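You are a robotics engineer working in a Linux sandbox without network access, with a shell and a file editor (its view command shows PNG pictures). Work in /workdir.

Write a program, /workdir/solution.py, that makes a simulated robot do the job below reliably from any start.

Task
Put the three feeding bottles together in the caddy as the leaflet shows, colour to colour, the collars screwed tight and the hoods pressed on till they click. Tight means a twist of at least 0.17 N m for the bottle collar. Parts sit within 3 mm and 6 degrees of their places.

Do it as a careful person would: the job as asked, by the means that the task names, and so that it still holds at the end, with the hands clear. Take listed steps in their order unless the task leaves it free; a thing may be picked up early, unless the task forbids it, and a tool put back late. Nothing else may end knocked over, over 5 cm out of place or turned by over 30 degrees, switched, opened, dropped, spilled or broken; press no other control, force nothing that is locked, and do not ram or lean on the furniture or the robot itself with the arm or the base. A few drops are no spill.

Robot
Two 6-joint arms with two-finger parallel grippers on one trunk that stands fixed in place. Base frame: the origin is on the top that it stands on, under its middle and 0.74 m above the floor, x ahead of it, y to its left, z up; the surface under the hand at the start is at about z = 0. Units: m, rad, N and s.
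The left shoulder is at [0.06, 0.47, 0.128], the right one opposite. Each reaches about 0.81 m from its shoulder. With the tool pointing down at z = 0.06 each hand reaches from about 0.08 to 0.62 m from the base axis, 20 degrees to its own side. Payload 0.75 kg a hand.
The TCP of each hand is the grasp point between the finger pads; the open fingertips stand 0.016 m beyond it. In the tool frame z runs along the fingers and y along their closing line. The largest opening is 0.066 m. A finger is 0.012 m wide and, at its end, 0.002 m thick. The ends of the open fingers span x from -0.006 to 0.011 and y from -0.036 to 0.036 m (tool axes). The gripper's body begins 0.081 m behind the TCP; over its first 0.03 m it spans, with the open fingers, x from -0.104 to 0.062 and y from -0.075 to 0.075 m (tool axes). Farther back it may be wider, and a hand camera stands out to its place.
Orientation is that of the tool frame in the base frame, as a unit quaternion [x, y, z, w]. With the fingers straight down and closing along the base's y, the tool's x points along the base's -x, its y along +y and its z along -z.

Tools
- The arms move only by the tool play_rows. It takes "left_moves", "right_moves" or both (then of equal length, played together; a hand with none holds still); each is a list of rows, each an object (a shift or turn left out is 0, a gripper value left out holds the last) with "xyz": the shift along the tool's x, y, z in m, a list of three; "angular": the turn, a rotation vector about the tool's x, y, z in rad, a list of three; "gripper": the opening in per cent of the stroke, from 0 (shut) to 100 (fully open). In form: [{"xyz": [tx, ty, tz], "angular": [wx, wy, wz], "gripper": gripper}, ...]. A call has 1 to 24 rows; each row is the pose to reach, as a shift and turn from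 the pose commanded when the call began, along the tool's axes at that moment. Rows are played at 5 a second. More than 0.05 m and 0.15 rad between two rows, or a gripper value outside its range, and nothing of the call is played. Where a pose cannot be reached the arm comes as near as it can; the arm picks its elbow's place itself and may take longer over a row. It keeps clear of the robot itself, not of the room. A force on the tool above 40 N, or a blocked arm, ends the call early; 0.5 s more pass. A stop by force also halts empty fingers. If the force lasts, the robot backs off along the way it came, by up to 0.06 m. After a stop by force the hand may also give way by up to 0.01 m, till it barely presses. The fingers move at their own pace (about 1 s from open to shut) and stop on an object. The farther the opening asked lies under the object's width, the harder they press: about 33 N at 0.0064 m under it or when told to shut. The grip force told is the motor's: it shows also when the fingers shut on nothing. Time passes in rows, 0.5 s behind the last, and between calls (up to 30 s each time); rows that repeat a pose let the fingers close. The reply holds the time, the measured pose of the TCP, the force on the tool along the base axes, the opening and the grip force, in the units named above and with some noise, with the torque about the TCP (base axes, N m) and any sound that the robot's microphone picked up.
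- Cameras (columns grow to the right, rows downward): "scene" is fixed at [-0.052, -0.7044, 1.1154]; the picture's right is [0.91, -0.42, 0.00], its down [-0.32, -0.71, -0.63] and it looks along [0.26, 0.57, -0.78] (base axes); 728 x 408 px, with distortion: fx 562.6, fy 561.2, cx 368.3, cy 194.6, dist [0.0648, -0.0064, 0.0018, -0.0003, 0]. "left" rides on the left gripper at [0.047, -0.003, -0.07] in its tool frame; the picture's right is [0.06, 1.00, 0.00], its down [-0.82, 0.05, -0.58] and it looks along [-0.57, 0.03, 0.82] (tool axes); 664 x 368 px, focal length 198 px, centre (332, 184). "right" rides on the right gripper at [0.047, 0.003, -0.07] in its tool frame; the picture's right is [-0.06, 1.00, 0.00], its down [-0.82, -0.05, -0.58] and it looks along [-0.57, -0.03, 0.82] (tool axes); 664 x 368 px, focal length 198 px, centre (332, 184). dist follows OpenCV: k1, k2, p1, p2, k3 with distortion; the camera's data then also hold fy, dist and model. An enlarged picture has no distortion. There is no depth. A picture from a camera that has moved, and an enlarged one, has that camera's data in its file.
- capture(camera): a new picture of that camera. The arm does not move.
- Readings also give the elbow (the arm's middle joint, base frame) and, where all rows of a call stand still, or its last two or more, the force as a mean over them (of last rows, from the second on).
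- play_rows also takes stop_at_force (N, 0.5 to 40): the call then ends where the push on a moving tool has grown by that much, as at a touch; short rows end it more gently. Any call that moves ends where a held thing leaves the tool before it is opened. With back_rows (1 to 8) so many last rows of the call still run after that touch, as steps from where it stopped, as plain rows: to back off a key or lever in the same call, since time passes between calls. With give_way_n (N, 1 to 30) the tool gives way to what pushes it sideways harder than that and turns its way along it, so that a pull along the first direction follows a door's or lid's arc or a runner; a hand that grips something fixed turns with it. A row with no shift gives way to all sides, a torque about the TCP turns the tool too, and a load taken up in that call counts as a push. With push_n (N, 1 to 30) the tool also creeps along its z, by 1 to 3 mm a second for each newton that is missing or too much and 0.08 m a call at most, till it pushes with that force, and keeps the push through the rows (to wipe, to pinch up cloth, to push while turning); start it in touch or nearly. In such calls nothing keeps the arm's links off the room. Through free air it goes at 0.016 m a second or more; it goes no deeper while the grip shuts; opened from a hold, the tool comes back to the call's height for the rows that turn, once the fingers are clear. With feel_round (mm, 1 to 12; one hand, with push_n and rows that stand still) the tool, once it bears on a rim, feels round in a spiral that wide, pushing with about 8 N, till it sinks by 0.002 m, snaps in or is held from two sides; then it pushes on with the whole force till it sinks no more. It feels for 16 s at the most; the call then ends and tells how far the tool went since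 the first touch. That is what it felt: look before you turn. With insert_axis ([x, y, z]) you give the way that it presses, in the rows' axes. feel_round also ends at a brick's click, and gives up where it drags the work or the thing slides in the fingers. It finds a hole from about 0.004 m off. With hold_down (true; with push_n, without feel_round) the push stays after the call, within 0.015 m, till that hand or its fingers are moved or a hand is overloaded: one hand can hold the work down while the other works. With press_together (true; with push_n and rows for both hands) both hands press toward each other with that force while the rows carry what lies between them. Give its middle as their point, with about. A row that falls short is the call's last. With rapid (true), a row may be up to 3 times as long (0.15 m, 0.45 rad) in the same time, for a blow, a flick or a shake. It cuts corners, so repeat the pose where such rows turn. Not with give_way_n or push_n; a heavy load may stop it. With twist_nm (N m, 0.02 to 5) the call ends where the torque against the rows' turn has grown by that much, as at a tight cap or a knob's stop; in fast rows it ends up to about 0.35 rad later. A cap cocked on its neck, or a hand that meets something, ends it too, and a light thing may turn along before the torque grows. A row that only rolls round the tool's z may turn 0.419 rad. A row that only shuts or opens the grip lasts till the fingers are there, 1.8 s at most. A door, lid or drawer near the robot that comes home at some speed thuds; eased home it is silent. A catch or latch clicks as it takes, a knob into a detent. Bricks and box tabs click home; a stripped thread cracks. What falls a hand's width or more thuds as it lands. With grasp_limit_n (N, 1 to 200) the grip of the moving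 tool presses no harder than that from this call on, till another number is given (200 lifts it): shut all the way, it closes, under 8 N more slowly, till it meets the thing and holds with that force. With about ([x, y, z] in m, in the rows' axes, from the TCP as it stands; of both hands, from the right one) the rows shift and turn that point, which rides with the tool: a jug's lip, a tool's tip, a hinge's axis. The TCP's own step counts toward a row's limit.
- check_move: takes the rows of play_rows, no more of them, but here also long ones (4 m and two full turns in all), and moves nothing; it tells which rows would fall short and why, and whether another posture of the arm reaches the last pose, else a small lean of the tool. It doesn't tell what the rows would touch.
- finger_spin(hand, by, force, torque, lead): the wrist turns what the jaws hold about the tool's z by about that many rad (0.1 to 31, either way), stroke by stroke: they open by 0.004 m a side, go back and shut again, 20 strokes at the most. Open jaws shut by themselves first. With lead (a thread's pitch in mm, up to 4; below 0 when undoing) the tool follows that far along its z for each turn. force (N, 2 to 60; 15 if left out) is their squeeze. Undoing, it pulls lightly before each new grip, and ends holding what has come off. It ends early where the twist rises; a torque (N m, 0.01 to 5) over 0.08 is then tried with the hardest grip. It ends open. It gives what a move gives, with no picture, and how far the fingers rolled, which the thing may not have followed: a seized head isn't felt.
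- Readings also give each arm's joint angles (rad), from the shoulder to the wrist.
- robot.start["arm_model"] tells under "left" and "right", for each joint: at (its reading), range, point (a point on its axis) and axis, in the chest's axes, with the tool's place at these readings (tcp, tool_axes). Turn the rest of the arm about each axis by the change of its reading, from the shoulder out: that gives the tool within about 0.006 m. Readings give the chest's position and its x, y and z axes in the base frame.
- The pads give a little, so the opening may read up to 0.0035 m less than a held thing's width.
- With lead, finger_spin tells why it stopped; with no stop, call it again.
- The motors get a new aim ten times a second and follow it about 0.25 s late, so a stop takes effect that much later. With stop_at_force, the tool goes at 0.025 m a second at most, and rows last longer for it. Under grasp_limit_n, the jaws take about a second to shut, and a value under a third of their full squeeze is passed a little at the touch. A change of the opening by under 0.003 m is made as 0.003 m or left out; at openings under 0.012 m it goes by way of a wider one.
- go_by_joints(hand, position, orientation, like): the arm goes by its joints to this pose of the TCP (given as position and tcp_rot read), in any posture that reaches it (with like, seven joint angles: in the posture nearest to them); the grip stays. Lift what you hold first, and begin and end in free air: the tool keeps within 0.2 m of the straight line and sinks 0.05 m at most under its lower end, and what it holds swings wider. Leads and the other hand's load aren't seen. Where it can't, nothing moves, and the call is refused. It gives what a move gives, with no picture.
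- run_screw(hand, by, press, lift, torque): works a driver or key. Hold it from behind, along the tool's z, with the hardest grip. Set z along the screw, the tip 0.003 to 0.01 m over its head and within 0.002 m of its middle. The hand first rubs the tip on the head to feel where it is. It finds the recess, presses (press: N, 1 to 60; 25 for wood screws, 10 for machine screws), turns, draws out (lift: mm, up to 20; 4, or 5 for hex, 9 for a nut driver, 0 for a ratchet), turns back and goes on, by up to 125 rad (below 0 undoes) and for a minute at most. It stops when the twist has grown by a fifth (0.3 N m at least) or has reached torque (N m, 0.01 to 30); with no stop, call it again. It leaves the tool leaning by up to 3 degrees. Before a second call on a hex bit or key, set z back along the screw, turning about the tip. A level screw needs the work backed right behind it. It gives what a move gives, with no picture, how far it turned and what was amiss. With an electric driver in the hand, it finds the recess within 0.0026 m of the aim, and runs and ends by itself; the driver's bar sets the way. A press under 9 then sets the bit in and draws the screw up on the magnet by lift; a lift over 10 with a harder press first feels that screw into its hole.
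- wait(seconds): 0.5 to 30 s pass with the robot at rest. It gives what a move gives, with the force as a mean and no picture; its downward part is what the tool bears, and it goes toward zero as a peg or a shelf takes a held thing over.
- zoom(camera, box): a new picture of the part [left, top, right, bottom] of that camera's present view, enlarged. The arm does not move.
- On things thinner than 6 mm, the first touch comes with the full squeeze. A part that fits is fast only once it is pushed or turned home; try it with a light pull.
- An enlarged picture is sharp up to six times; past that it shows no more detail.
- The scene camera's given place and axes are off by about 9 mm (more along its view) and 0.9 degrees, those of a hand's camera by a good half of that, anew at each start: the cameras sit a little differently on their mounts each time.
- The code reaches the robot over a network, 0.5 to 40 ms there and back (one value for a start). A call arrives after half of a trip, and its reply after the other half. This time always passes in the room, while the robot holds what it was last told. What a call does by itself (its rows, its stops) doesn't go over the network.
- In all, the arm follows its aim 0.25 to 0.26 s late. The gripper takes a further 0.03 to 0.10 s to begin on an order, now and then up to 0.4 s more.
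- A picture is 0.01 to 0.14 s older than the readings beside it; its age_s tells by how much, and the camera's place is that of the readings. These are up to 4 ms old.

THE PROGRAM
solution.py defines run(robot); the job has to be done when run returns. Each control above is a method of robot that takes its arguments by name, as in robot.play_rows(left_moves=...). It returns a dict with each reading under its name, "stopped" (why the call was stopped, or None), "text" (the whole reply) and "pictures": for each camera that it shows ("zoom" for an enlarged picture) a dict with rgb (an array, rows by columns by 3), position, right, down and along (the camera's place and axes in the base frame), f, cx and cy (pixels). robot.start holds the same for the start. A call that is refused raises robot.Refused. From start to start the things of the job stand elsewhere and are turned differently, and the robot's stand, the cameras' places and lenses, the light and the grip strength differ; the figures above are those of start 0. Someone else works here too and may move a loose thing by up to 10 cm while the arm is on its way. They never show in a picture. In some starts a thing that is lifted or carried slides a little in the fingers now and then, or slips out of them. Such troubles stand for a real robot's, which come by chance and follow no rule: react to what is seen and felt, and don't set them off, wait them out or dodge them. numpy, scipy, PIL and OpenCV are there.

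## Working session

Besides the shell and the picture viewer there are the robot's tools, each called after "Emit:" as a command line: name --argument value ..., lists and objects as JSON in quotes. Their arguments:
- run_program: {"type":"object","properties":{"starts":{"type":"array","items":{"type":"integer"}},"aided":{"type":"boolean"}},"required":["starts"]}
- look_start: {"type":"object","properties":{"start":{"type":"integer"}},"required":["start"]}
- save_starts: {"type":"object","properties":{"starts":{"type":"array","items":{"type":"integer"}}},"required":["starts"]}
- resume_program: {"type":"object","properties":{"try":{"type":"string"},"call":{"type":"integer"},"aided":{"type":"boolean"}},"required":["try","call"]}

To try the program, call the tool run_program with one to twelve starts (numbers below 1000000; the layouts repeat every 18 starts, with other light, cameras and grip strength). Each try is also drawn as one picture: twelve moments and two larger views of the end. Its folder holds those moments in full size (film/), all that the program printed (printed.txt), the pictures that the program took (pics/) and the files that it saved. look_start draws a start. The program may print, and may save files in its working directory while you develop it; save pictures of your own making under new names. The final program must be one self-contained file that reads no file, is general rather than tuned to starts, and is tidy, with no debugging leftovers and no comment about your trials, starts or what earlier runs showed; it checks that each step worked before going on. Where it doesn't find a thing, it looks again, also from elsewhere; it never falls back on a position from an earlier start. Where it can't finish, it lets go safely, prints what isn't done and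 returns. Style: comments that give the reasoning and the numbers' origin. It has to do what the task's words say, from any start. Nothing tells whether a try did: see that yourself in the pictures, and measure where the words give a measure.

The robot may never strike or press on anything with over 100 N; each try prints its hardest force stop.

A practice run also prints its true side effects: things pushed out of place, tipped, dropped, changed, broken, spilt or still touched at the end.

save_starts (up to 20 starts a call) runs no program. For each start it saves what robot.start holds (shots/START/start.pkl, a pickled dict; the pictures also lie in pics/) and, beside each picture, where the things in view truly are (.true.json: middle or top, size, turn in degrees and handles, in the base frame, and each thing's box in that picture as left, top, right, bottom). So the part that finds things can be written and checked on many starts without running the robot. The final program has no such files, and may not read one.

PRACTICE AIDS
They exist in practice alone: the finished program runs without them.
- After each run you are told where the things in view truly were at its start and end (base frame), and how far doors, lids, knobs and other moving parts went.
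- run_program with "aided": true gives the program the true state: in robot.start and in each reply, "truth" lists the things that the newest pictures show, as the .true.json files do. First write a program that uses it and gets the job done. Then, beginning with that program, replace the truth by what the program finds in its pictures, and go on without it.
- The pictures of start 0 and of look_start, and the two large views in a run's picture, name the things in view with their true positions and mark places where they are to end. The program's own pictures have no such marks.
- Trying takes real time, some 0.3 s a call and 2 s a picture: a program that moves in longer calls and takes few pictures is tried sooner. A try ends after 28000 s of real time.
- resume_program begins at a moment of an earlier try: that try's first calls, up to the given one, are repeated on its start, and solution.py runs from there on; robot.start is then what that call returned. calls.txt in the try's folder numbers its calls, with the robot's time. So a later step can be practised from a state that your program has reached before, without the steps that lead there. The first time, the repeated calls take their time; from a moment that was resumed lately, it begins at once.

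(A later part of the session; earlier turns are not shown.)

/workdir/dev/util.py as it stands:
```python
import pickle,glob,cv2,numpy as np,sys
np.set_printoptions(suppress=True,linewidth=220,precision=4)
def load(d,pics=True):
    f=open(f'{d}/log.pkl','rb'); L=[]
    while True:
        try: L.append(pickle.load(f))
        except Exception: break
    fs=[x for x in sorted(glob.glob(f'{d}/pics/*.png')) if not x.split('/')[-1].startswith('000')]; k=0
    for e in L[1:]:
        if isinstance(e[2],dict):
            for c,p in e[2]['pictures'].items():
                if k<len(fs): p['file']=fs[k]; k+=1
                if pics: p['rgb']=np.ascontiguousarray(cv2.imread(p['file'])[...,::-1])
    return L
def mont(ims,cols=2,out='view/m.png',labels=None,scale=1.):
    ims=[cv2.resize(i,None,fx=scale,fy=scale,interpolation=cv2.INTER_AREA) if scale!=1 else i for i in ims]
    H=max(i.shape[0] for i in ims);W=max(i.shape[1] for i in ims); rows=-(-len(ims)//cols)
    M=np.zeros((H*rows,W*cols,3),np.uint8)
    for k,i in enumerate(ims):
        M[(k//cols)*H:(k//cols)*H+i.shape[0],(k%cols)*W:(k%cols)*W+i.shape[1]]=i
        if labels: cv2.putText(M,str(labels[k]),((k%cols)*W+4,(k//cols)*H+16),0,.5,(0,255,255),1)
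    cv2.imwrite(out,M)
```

Emit:
run_program --starts '[0,3,4,5,8,11,14,16]' --aided true

```text
start 0: the program ran to its end; ended at 41 s after 29 calls; force stops 0; side effects: none; picture: runs/015_start0/film.png
truly, at the start (base frame, m): bottle caddy middle [0.355, 0.124, 0.017], turned -91.0 degrees; vented feeding bottle middle [0.299, 0.473, 0.056], turned 53.0 degrees; bottle vent middle [0.303, 0.569, 0.016], turned -146.0 degrees; bottle teat middle [0.259, 0.317, 0.019], turned 61.0 degrees; vented feeding bottle middle [0.132, 0.209, 0.056], turned -174.0 degrees; bottle vent middle [0.533, 0.414, 0.016], turned 44.0 degrees; bottle teat middle [0.45, 0.142, 0.019], turned 94.0 degrees; vented feeding bottle middle [0.233, 0.213, 0.056], turned 45.0 degrees; bottle vent middle [0.475, 0.33, 0.016], turned 27.0 degrees; bottle teat middle [0.441, -0.225, 0.019], turned -172.0 degrees; bottle collar middle [0.23, 0.004, 0.013], turned 131.0 degrees; bottle hood middle [0.529, 0.072, 0.025], turned -20.0 degrees; bottle collar middle [0.535, -0.15, 0.013], turned 141.0 degrees; bottle hood middle [0.341, -0.204, 0.025], turned 63.0 degrees; bottle collar middle [0.511, -0.242, 0.013], turned 114.0 degrees; bottle hood middle [0.356, -0.328, 0.025], turned -66.0 degrees
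truly, at the end (base frame, m): bottle caddy middle [0.355, 0.124, 0.017], turned -91.0 degrees; vented feeding bottle middle [0.299, 0.473, 0.056], turned 53.0 degrees; bottle vent middle [0.303, 0.569, 0.016], turned -146.0 degrees; bottle teat middle [0.259, 0.317, 0.019], turned 61.0 degrees; vented feeding bottle middle [0.132, 0.209, 0.056], turned -174.0 degrees; bottle vent middle [0.533, 0.414, 0.016], turned 44.0 degrees; bottle teat middle [0.45, 0.142, 0.019], turned 94.0 degrees; vented feeding bottle middle [0.233, 0.213, 0.056], turned 45.0 degrees; bottle vent middle [0.475, 0.33, 0.016], turned 27.0 degrees; bottle teat middle [0.441, -0.225, 0.019], turned -172.0 degrees; bottle collar middle [0.23, 0.004, 0.013], turned 131.0 degrees; bottle hood middle [0.529, 0.072, 0.025], turned -20.0 degrees; bottle collar middle [0.535, -0.15, 0.013], turned 141.0 degrees; bottle hood middle [0.341, -0.204, 0.025], turned 63.0 degrees; bottle collar middle [0.511, -0.242, 0.013], turned 114.0 degrees; bottle hood middle [0.356, -0.328, 0.025], turned -66.0 degrees

start 3: the program ran to its end; ended at 40 s after 29 calls; force stops 0; side effects: none; picture: runs/015_start3/film.png
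truly, at the start (base frame, m): bottle caddy middle [0.335, 0.119, 0.017], turned -92.0 degrees; vented feeding bottle middle [0.462, 0.265, 0.056], turned -21.0 degrees; bottle vent middle [0.317, 0.334, 0.016], turned 54.0 degrees; bottle teat middle [0.522, 0.378, 0.019], turned 7.0 degrees; vented feeding bottle middle [0.343, 0.5, 0.056], turned -119.0 degrees; bottle vent middle [0.268, 0.614, 0.016], turned 112.0 degrees; bottle teat middle [0.209, 0.146, 0.019], turned -78.0 degrees; vented feeding bottle middle [0.48, 0.124, 0.056], turned 163.0 degrees; bottle vent middle [0.165, 0.243, 0.016], turned 80.0 degrees; bottle teat middle [0.432, -0.125, 0.019], turned 67.0 degrees; bottle collar middle [0.226, -0.109, 0.013], turned 19.0 degrees; bottle hood middle [0.475, -0.008, 0.025], turned 31.0 degrees; bottle collar middle [0.575, -0.266, 0.013], turned 73.0 degrees; bottle hood middle [0.254, -0.319, 0.025], turned -97.0 degrees; bottle collar middle [0.281, -0.213, 0.013], turned -134.0 degrees; bottle hood middle [0.529, -0.129, 0.025], turned 4.0 degrees
truly, at the end (base frame, m): bottle caddy middle [0.335, 0.119, 0.017], turned -92.0 degrees; vented feeding bottle middle [0.462, 0.265, 0.056], turned -21.0 degrees; bottle vent middle [0.317, 0.334, 0.016], turned 54.0 degrees; bottle teat middle [0.522, 0.378, 0.019], turned 7.0 degrees; vented feeding bottle middle [0.343, 0.5, 0.056], turned -119.0 degrees; bottle vent middle [0.268, 0.614, 0.016], turned 112.0 degrees; bottle teat middle [0.209, 0.146, 0.019], turned -78.0 degrees; vented feeding bottle middle [0.48, 0.124, 0.056], turned 163.0 degrees; bottle vent middle [0.165, 0.243, 0.016], turned 80.0 degrees; bottle teat middle [0.432, -0.125, 0.019], turned 67.0 degrees; bottle collar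 middle [0.226, -0.109, 0.013], turned 19.0 degrees; bottle hood middle [0.475, -0.008, 0.025], turned 31.0 degrees; bottle collar middle [0.575, -0.266, 0.013], turned 73.0 degrees; bottle hood middle [0.254, -0.319, 0.025], turned -97.0 degrees; bottle collar middle [0.281, -0.213, 0.013], turned -134.0 degrees; bottle hood middle [0.529, -0.129, 0.025], turned 4.0 degrees

start 4: the program ran to its end; ended at 40 s after 29 calls; force stops 0; side effects: none; picture: runs/015_start4/film.png
truly, at the start (base frame, m): bottle caddy middle [0.301, 0.153, 0.017], turned -92.0 degrees; vented feeding bottle middle [0.428, 0.073, 0.056], turned 63.0 degrees; bottle vent middle [0.328, 0.377, 0.016], turned 156.0 degrees; bottle teat middle [0.413, -0.009, 0.019], turned 139.0 degrees; vented feeding bottle middle [0.139, 0.337, 0.056], turned -2.0 degrees; bottle vent middle [0.494, 0.451, 0.016], turned 7.0 degrees; bottle teat middle [0.186, -0.032, 0.019], turned 173.0 degrees; vented feeding bottle middle [0.299, 0.542, 0.056], turned -41.0 degrees; bottle vent middle [0.435, 0.298, 0.016], turned 143.0 degrees; bottle teat middle [0.184, 0.129, 0.019], turned 55.0 degrees; bottle collar middle [0.338, -0.12, 0.013], turned -158.0 degrees; bottle hood middle [0.099, 0.05, 0.025], turned -35.0 degrees; bottle collar middle [0.558, -0.112, 0.013], turned -169.0 degrees; bottle hood middle [0.484, -0.285, 0.025], turned 106.0 degrees; bottle collar middle [0.389, -0.241, 0.013], turned 91.0 degrees; bottle hood middle [0.207, -0.267, 0.025], turned 154.0 degrees
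truly, at the end (base frame, m): bottle caddy middle [0.301, 0.153, 0.017], turned -92.0 degrees; vented feeding bottle middle [0.428, 0.073, 0.056], turned 63.0 degrees; bottle vent middle [0.328, 0.377, 0.016], turned 156.0 degrees; bottle teat middle [0.413, -0.009, 0.019], turned 139.0 degrees; vented feeding bottle middle [0.139, 0.337, 0.056], turned -2.0 degrees; bottle vent middle [0.494, 0.451, 0.016], turned 7.0 degrees; bottle teat middle [0.186, -0.032, 0.019], turned 173.0 degrees; vented feeding bottle middle [0.299, 0.542, 0.056], turned -41.0 degrees; bottle vent middle [0.435, 0.298, 0.016], turned 143.0 degrees; bottle teat middle [0.184, 0.129, 0.019], turned 55.0 degrees; bottle collar middle [0.338, -0.12, 0.013], turned -158.0 degrees; bottle hood middle [0.099, 0.05, 0.025], turned -35.0 degrees; bottle collar middle [0.558, -0.112, 0.013], turned -169.0 degrees; bottle hood middle [0.484, -0.285, 0.025], turned 106.0 degrees; bottle collar middle [0.389, -0.241, 0.013], turned 91.0 degrees; bottle hood middle [0.207, -0.267, 0.025], turned 154.0 degrees

start 5: the program ran to its end; ended at 40 s after 29 calls; force stops 0; side effects: none; picture: runs/015_start5/film.png
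truly, at the start (base frame, m): bottle caddy middle [0.215, -0.027, 0.017], turned 172.0 degrees; vented feeding bottle middle [0.511, 0.327, 0.056], turned 169.0 degrees; bottle vent middle [0.493, 0.194, 0.016], turned -171.0 degrees; bottle teat middle [0.388, 0.226, 0.019], turned -27.0 degrees; vented feeding bottle middle [0.335, 0.49, 0.056], turned -151.0 degrees; bottle vent middle [0.155, 0.267, 0.016], turned 125.0 degrees; bottle teat middle [0.259, 0.142, 0.019], turned -73.0 degrees; vented feeding bottle middle [0.157, 0.093, 0.056], turned -134.0 degrees; bottle vent middle [0.427, 0.397, 0.016], turned -30.0 degrees; bottle teat middle [0.543, 0.014, 0.019], turned 132.0 degrees; bottle collar middle [0.214, -0.203, 0.013], turned -148.0 degrees; bottle hood middle [0.306, -0.186, 0.025], turned 10.0 degrees; bottle collar middle [0.429, -0.325, 0.013], turned -94.0 degrees; bottle hood middle [0.674, -0.264, 0.025], turned -176.0 degrees; bottle collar middle [0.431, -0.1, 0.013], turned -129.0 degrees; bottle hood middle [0.46, 0.043, 0.025], turned -42.0 degrees
truly, at the end (base frame, m): bottle caddy middle [0.215, -0.027, 0.017], turned 172.0 degrees; vented feeding bottle middle [0.511, 0.327, 0.056], turned 169.0 degrees; bottle vent middle [0.493, 0.194, 0.016], turned -171.0 degrees; bottle teat middle [0.388, 0.226, 0.019], turned -27.0 degrees; vented feeding bottle middle [0.335, 0.49, 0.056], turned -151.0 degrees; bottle vent middle [0.155, 0.267, 0.016], turned 125.0 degrees; bottle teat middle [0.259, 0.142, 0.019], turned -73.0 degrees; vented feeding bottle middle [0.157, 0.093, 0.056], turned -134.0 degrees; bottle vent middle [0.427, 0.397, 0.016], turned -30.0 degrees; bottle teat middle [0.543, 0.014, 0.019], turned 132.0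 degrees; bottle collar middle [0.429, -0.325, 0.013], turned -94.0 degrees; bottle hood middle [0.674, -0.264, 0.025], turned -176.0 degrees; bottle collar middle [0.431, -0.1, 0.013], turned -129.0 degrees; bottle hood middle [0.46, 0.043, 0.025], turned -42.0 degrees

start 8: the program ran to its end; ended at 41 s after 29 calls; force stops 0; side effects: none; picture: runs/015_start8/film.png
truly, at the start (base frame, m): bottle caddy middle [0.312, 0.107, 0.017], turned -92.0 degrees; vented feeding bottle middle [0.457, 0.295, 0.056], turned 67.0 degrees; bottle vent middle [0.448, 0.185, 0.016], turned 4.0 degrees; bottle teat middle [0.368, 0.355, 0.019], turned 61.0 degrees; vented feeding bottle middle [0.249, 0.345, 0.056], turned -159.0 degrees; bottle vent middle [0.214, 0.441, 0.016], turned -114.0 degrees; bottle teat middle [0.449, -0.004, 0.019], turned -133.0 degrees; vented feeding bottle middle [0.186, 0.058, 0.056], turned 175.0 degrees; bottle vent middle [0.322, 0.478, 0.016], turned 47.0 degrees; bottle teat middle [0.2, -0.157, 0.019], turned 58.0 degrees; bottle collar middle [0.541, -0.156, 0.013], turned 10.0 degrees; bottle hood middle [0.411, -0.088, 0.025], turned -93.0 degrees; bottle collar middle [0.47, -0.261, 0.013], turned -108.0 degrees; bottle hood middle [0.162, -0.068, 0.025], turned -147.0 degrees; bottle collar middle [0.475, 0.105, 0.013], turned 7.0 degrees; bottle hood middle [0.353, -0.209, 0.025], turned -96.0 degrees
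truly, at the end (base frame, m): bottle caddy middle [0.312, 0.107, 0.017], turned -92.0 degrees; vented feeding bottle middle [0.457, 0.295, 0.056], turned 67.0 degrees; bottle vent middle [0.448, 0.185, 0.016], turned 4.0 degrees; bottle teat middle [0.368, 0.355, 0.019], turned 61.0 degrees; vented feeding bottle middle [0.249, 0.345, 0.056], turned -159.0 degrees; bottle vent middle [0.214, 0.441, 0.016], turned -114.0 degrees; bottle teat middle [0.449, -0.004, 0.019], turned -133.0 degrees; vented feeding bottle middle [0.186, 0.058, 0.056], turned 175.0 degrees; bottle vent middle [0.322, 0.478, 0.016], turned 47.0 degrees; bottle teat middle [0.2, -0.157, 0.019], turned 58.0 degrees; bottle collar middle [0.541, -0.156, 0.013], turned 10.0 degrees; bottle hood middle [0.411, -0.088, 0.025], turned -93.0 degrees; bottle collar middle [0.47, -0.261, 0.013], turned -108.0 degrees; bottle hood middle [0.162, -0.068, 0.025], turned -147.0 degrees; bottle collar middle [0.475, 0.105, 0.013], turned 7.0 degrees; bottle hood middle [0.353, -0.209, 0.025], turned -96.0 degrees

start 11: the program ran to its end; ended at 41 s after 29 calls; force stops 0; side effects: none; picture: runs/015_start11/film.png
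truly, at the start (base frame, m): bottle caddy middle [0.348, -0.007, 0.017], turned -88.0 degrees; vented feeding bottle middle [0.178, 0.211, 0.056], turned -7.0 degrees; bottle vent middle [0.505, 0.193, 0.016], turned 28.0 degrees; bottle teat middle [0.412, 0.208, 0.019], turned 153.0 degrees; vented feeding bottle middle [0.237, 0.41, 0.056], turned -100.0 degrees; bottle vent middle [0.288, 0.326, 0.016], turned 87.0 degrees; bottle teat middle [0.543, -0.109, 0.019], turned -57.0 degrees; vented feeding bottle middle [0.223, 0.064, 0.056], turned -130.0 degrees; bottle vent middle [0.512, 0.355, 0.016], turned -76.0 degrees; bottle teat middle [0.494, 0.091, 0.019], turned 102.0 degrees; bottle collar middle [0.408, -0.217, 0.013], turned 88.0 degrees; bottle hood middle [0.159, -0.186, 0.025], turned -115.0 degrees; bottle collar middle [0.475, -0.118, 0.013], turned -89.0 degrees; bottle hood middle [0.484, -0.459, 0.025], turned 161.0 degrees; bottle collar middle [0.247, -0.317, 0.013], turned 165.0 degrees; bottle hood middle [0.539, -0.256, 0.025], turned -112.0 degrees
truly, at the end (base frame, m): bottle caddy middle [0.348, -0.007, 0.017], turned -88.0 degrees; vented feeding bottle middle [0.178, 0.211, 0.056], turned -7.0 degrees; bottle vent middle [0.505, 0.193, 0.016], turned 28.0 degrees; bottle teat middle [0.412, 0.208, 0.019], turned 153.0 degrees; vented feeding bottle middle [0.237, 0.41, 0.056], turned -100.0 degrees; bottle teat middle [0.543, -0.109, 0.019], turned -57.0 degrees; vented feeding bottle middle [0.223, 0.064, 0.056], turned -130.0 degrees; bottle vent middle [0.512, 0.355, 0.016], turned -76.0 degrees; bottle teat middle [0.494, 0.091, 0.019], turned 102.0 degrees; bottle collar middle [0.408, -0.217, 0.013], turned 88.0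 degrees; bottle hood middle [0.159, -0.186, 0.025], turned -115.0 degrees; bottle collar middle [0.475, -0.118, 0.013], turned -89.0 degrees; bottle hood middle [0.484, -0.459, 0.025], turned 161.0 degrees; bottle collar middle [0.247, -0.317, 0.013], turned 165.0 degrees; bottle hood middle [0.539, -0.256, 0.025], turned -112.0 degrees

start 14: the program ran to its end; ended at 40 s after 29 calls; force stops 0; side effects: none; picture: runs/015_start14/film.png
truly, at the start (base frame, m): bottle caddy middle [0.226, -0.017, 0.017], turned -107.0 degrees; vented feeding bottle middle [0.431, 0.529, 0.056], turned -80.0 degrees; bottle vent middle [0.514, 0.172, 0.016], turned 40.0 degrees; bottle teat middle [0.427, 0.321, 0.019], turned 109.0 degrees; vented feeding bottle middle [0.38, 0.219, 0.056], turned 58.0 degrees; bottle vent middle [0.488, 0.414, 0.016], turned 96.0 degrees; bottle teat middle [0.511, -0.047, 0.019], turned 24.0 degrees; vented feeding bottle middle [0.364, 0.007, 0.056], turned 5.0 degrees; bottle vent middle [0.288, 0.193, 0.016], turned 102.0 degrees; bottle teat middle [0.31, -0.226, 0.019], turned 31.0 degrees; bottle collar middle [0.524, -0.186, 0.013], turned -101.0 degrees; bottle hood middle [0.205, -0.246, 0.025], turned 23.0 degrees; bottle collar middle [0.362, 0.131, 0.013], turned 81.0 degrees; bottle hood middle [0.367, -0.42, 0.025], turned 29.0 degrees; bottle collar middle [0.418, -0.182, 0.013], turned -52.0 degrees; bottle hood middle [0.484, -0.36, 0.025], turned 2.0 degrees
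truly, at the end (base frame, m): bottle caddy middle [0.226, -0.017, 0.017], turned -107.0 degrees; vented feeding bottle middle [0.431, 0.529, 0.056], turned -80.0 degrees; bottle vent middle [0.514, 0.172, 0.016], turned 40.0 degrees; bottle teat middle [0.427, 0.321, 0.019], turned 109.0 degrees; vented feeding bottle middle [0.38, 0.219, 0.056], turned 58.0 degrees; bottle vent middle [0.488, 0.414, 0.016], turned 96.0 degrees; vented feeding bottle middle [0.364, 0.007, 0.056], turned 5.0 degrees; bottle vent middle [0.288, 0.193, 0.016], turned 102.0 degrees; bottle teat middle [0.31, -0.226, 0.019], turned 31.0 degrees; bottle collar middle [0.524, -0.186, 0.013], turned -101.0 degrees; bottle hood middle [0.205, -0.246, 0.025], turned 23.0 degrees; bottle collar middle [0.362, 0.131, 0.013], turned 81.0 degrees; bottle hood middle [0.367, -0.42, 0.025], turned 29.0 degrees; bottle collar middle [0.418, -0.182, 0.013], turned -52.0 degrees; bottle hood middle [0.484, -0.36, 0.025], turned 2.0 degrees

start 16: the program ran to its end; ended at 40 s after 29 calls; force stops 0; side effects: none; picture: runs/015_start16/film.png
truly, at the start (base frame, m): bottle caddy middle [0.243, 0.094, 0.017], turned 142.0 degrees; vented feeding bottle middle [0.28, 0.394, 0.056], turned 147.0 degrees; bottle vent middle [0.481, 0.226, 0.016], turned -23.0 degrees; bottle teat middle [0.539, 0.107, 0.019], turned -103.0 degrees; vented feeding bottle middle [0.248, 0.305, 0.056], turned 2.0 degrees; bottle vent middle [0.571, 0.352, 0.016], turned 89.0 degrees; bottle teat middle [0.465, 0.103, 0.019], turned -29.0 degrees; vented feeding bottle middle [0.37, 0.287, 0.056], turned -122.0 degrees; bottle vent middle [0.473, 0.396, 0.016], turned -123.0 degrees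; bottle teat middle [0.308, -0.162, 0.019], turned -170.0 degrees; bottle collar middle [0.435, -0.346, 0.013], turned 77.0 degrees; bottle hood middle [0.228, -0.251, 0.025], turned -153.0 degrees; bottle collar middle [0.441, 0.0, 0.013], turned -102.0 degrees; bottle hood middle [0.557, 0.012, 0.025], turned 178.0 degrees; bottle collar middle [0.598, -0.179, 0.013], turned 51.0 degrees; bottle hood middle [0.542, -0.423, 0.025], turned -4.0 degrees
truly, at the end (base frame, m): bottle caddy middle [0.243, 0.094, 0.017], turned 142.0 degrees; vented feeding bottle middle [0.28, 0.394, 0.056], turned 147.0 degrees; bottle vent middle [0.481, 0.226, 0.016], turned -23.0 degrees; bottle teat middle [0.539, 0.107, 0.019], turned -103.0 degrees; vented feeding bottle middle [0.248, 0.305, 0.056], turned 2.0 degrees; bottle vent middle [0.571, 0.352, 0.016], turned 89.0 degrees; bottle teat middle [0.465, 0.103, 0.019], turned -29.0 degrees; vented feeding bottle middle [0.37, 0.287, 0.056], turned -122.0 degrees; bottle vent middle [0.473, 0.396, 0.016], turned -123.0 degrees; bottle teat middle [0.308, -0.162, 0.019], turned -170.0 degrees; bottle collar middle [0.435, -0.346, 0.013], turned 77.0 degrees; bottle hood middle [0.228, -0.251, 0.025], turned -153.0 degrees; bottle collar middle [0.441, 0.0, 0.013], turned -102.0 degrees; bottle hood middle [0.557, 0.012, 0.025], turned 178.0 degrees; bottle collar middle [0.598, -0.179, 0.013], turned 51.0 degrees; bottle hood middle [0.542, -0.423, 0.025], turned -4.0 degrees
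```

```bash
cd /workdir; ls -d runs/015*; cat runs/015*/log.txt; python3 - <<'EOF'
exec(open('dev/util.py').read())
L=load('runs/015_start4'); ims=[p['rgb'][...,::-1] for e in L[1:] for p in e[2]['pictures'].values()]; print([i.shape for i in ims][-2:]); mont([cv2.resize(i,(664,368)) for i in ims[:9]+ims[-3:]],3,scale=.85)
EOF
```

```text
runs/015_start0
runs/015_start11
runs/015_start14
runs/015_start16
runs/015_start3
runs/015_start4
runs/015_start5
runs/015_start8
[209, 43, 688, 408]
[63, 30, 527, 408]
[148, 132, 536, 378]
[97, 25, 539, 408]
[59, 95, 540, 408]
[88, 18, 728, 408]
[0, 69, 499, 408]
[183, 79, 602, 408]
[(368, 664, 3), (409, 728, 3)]
```

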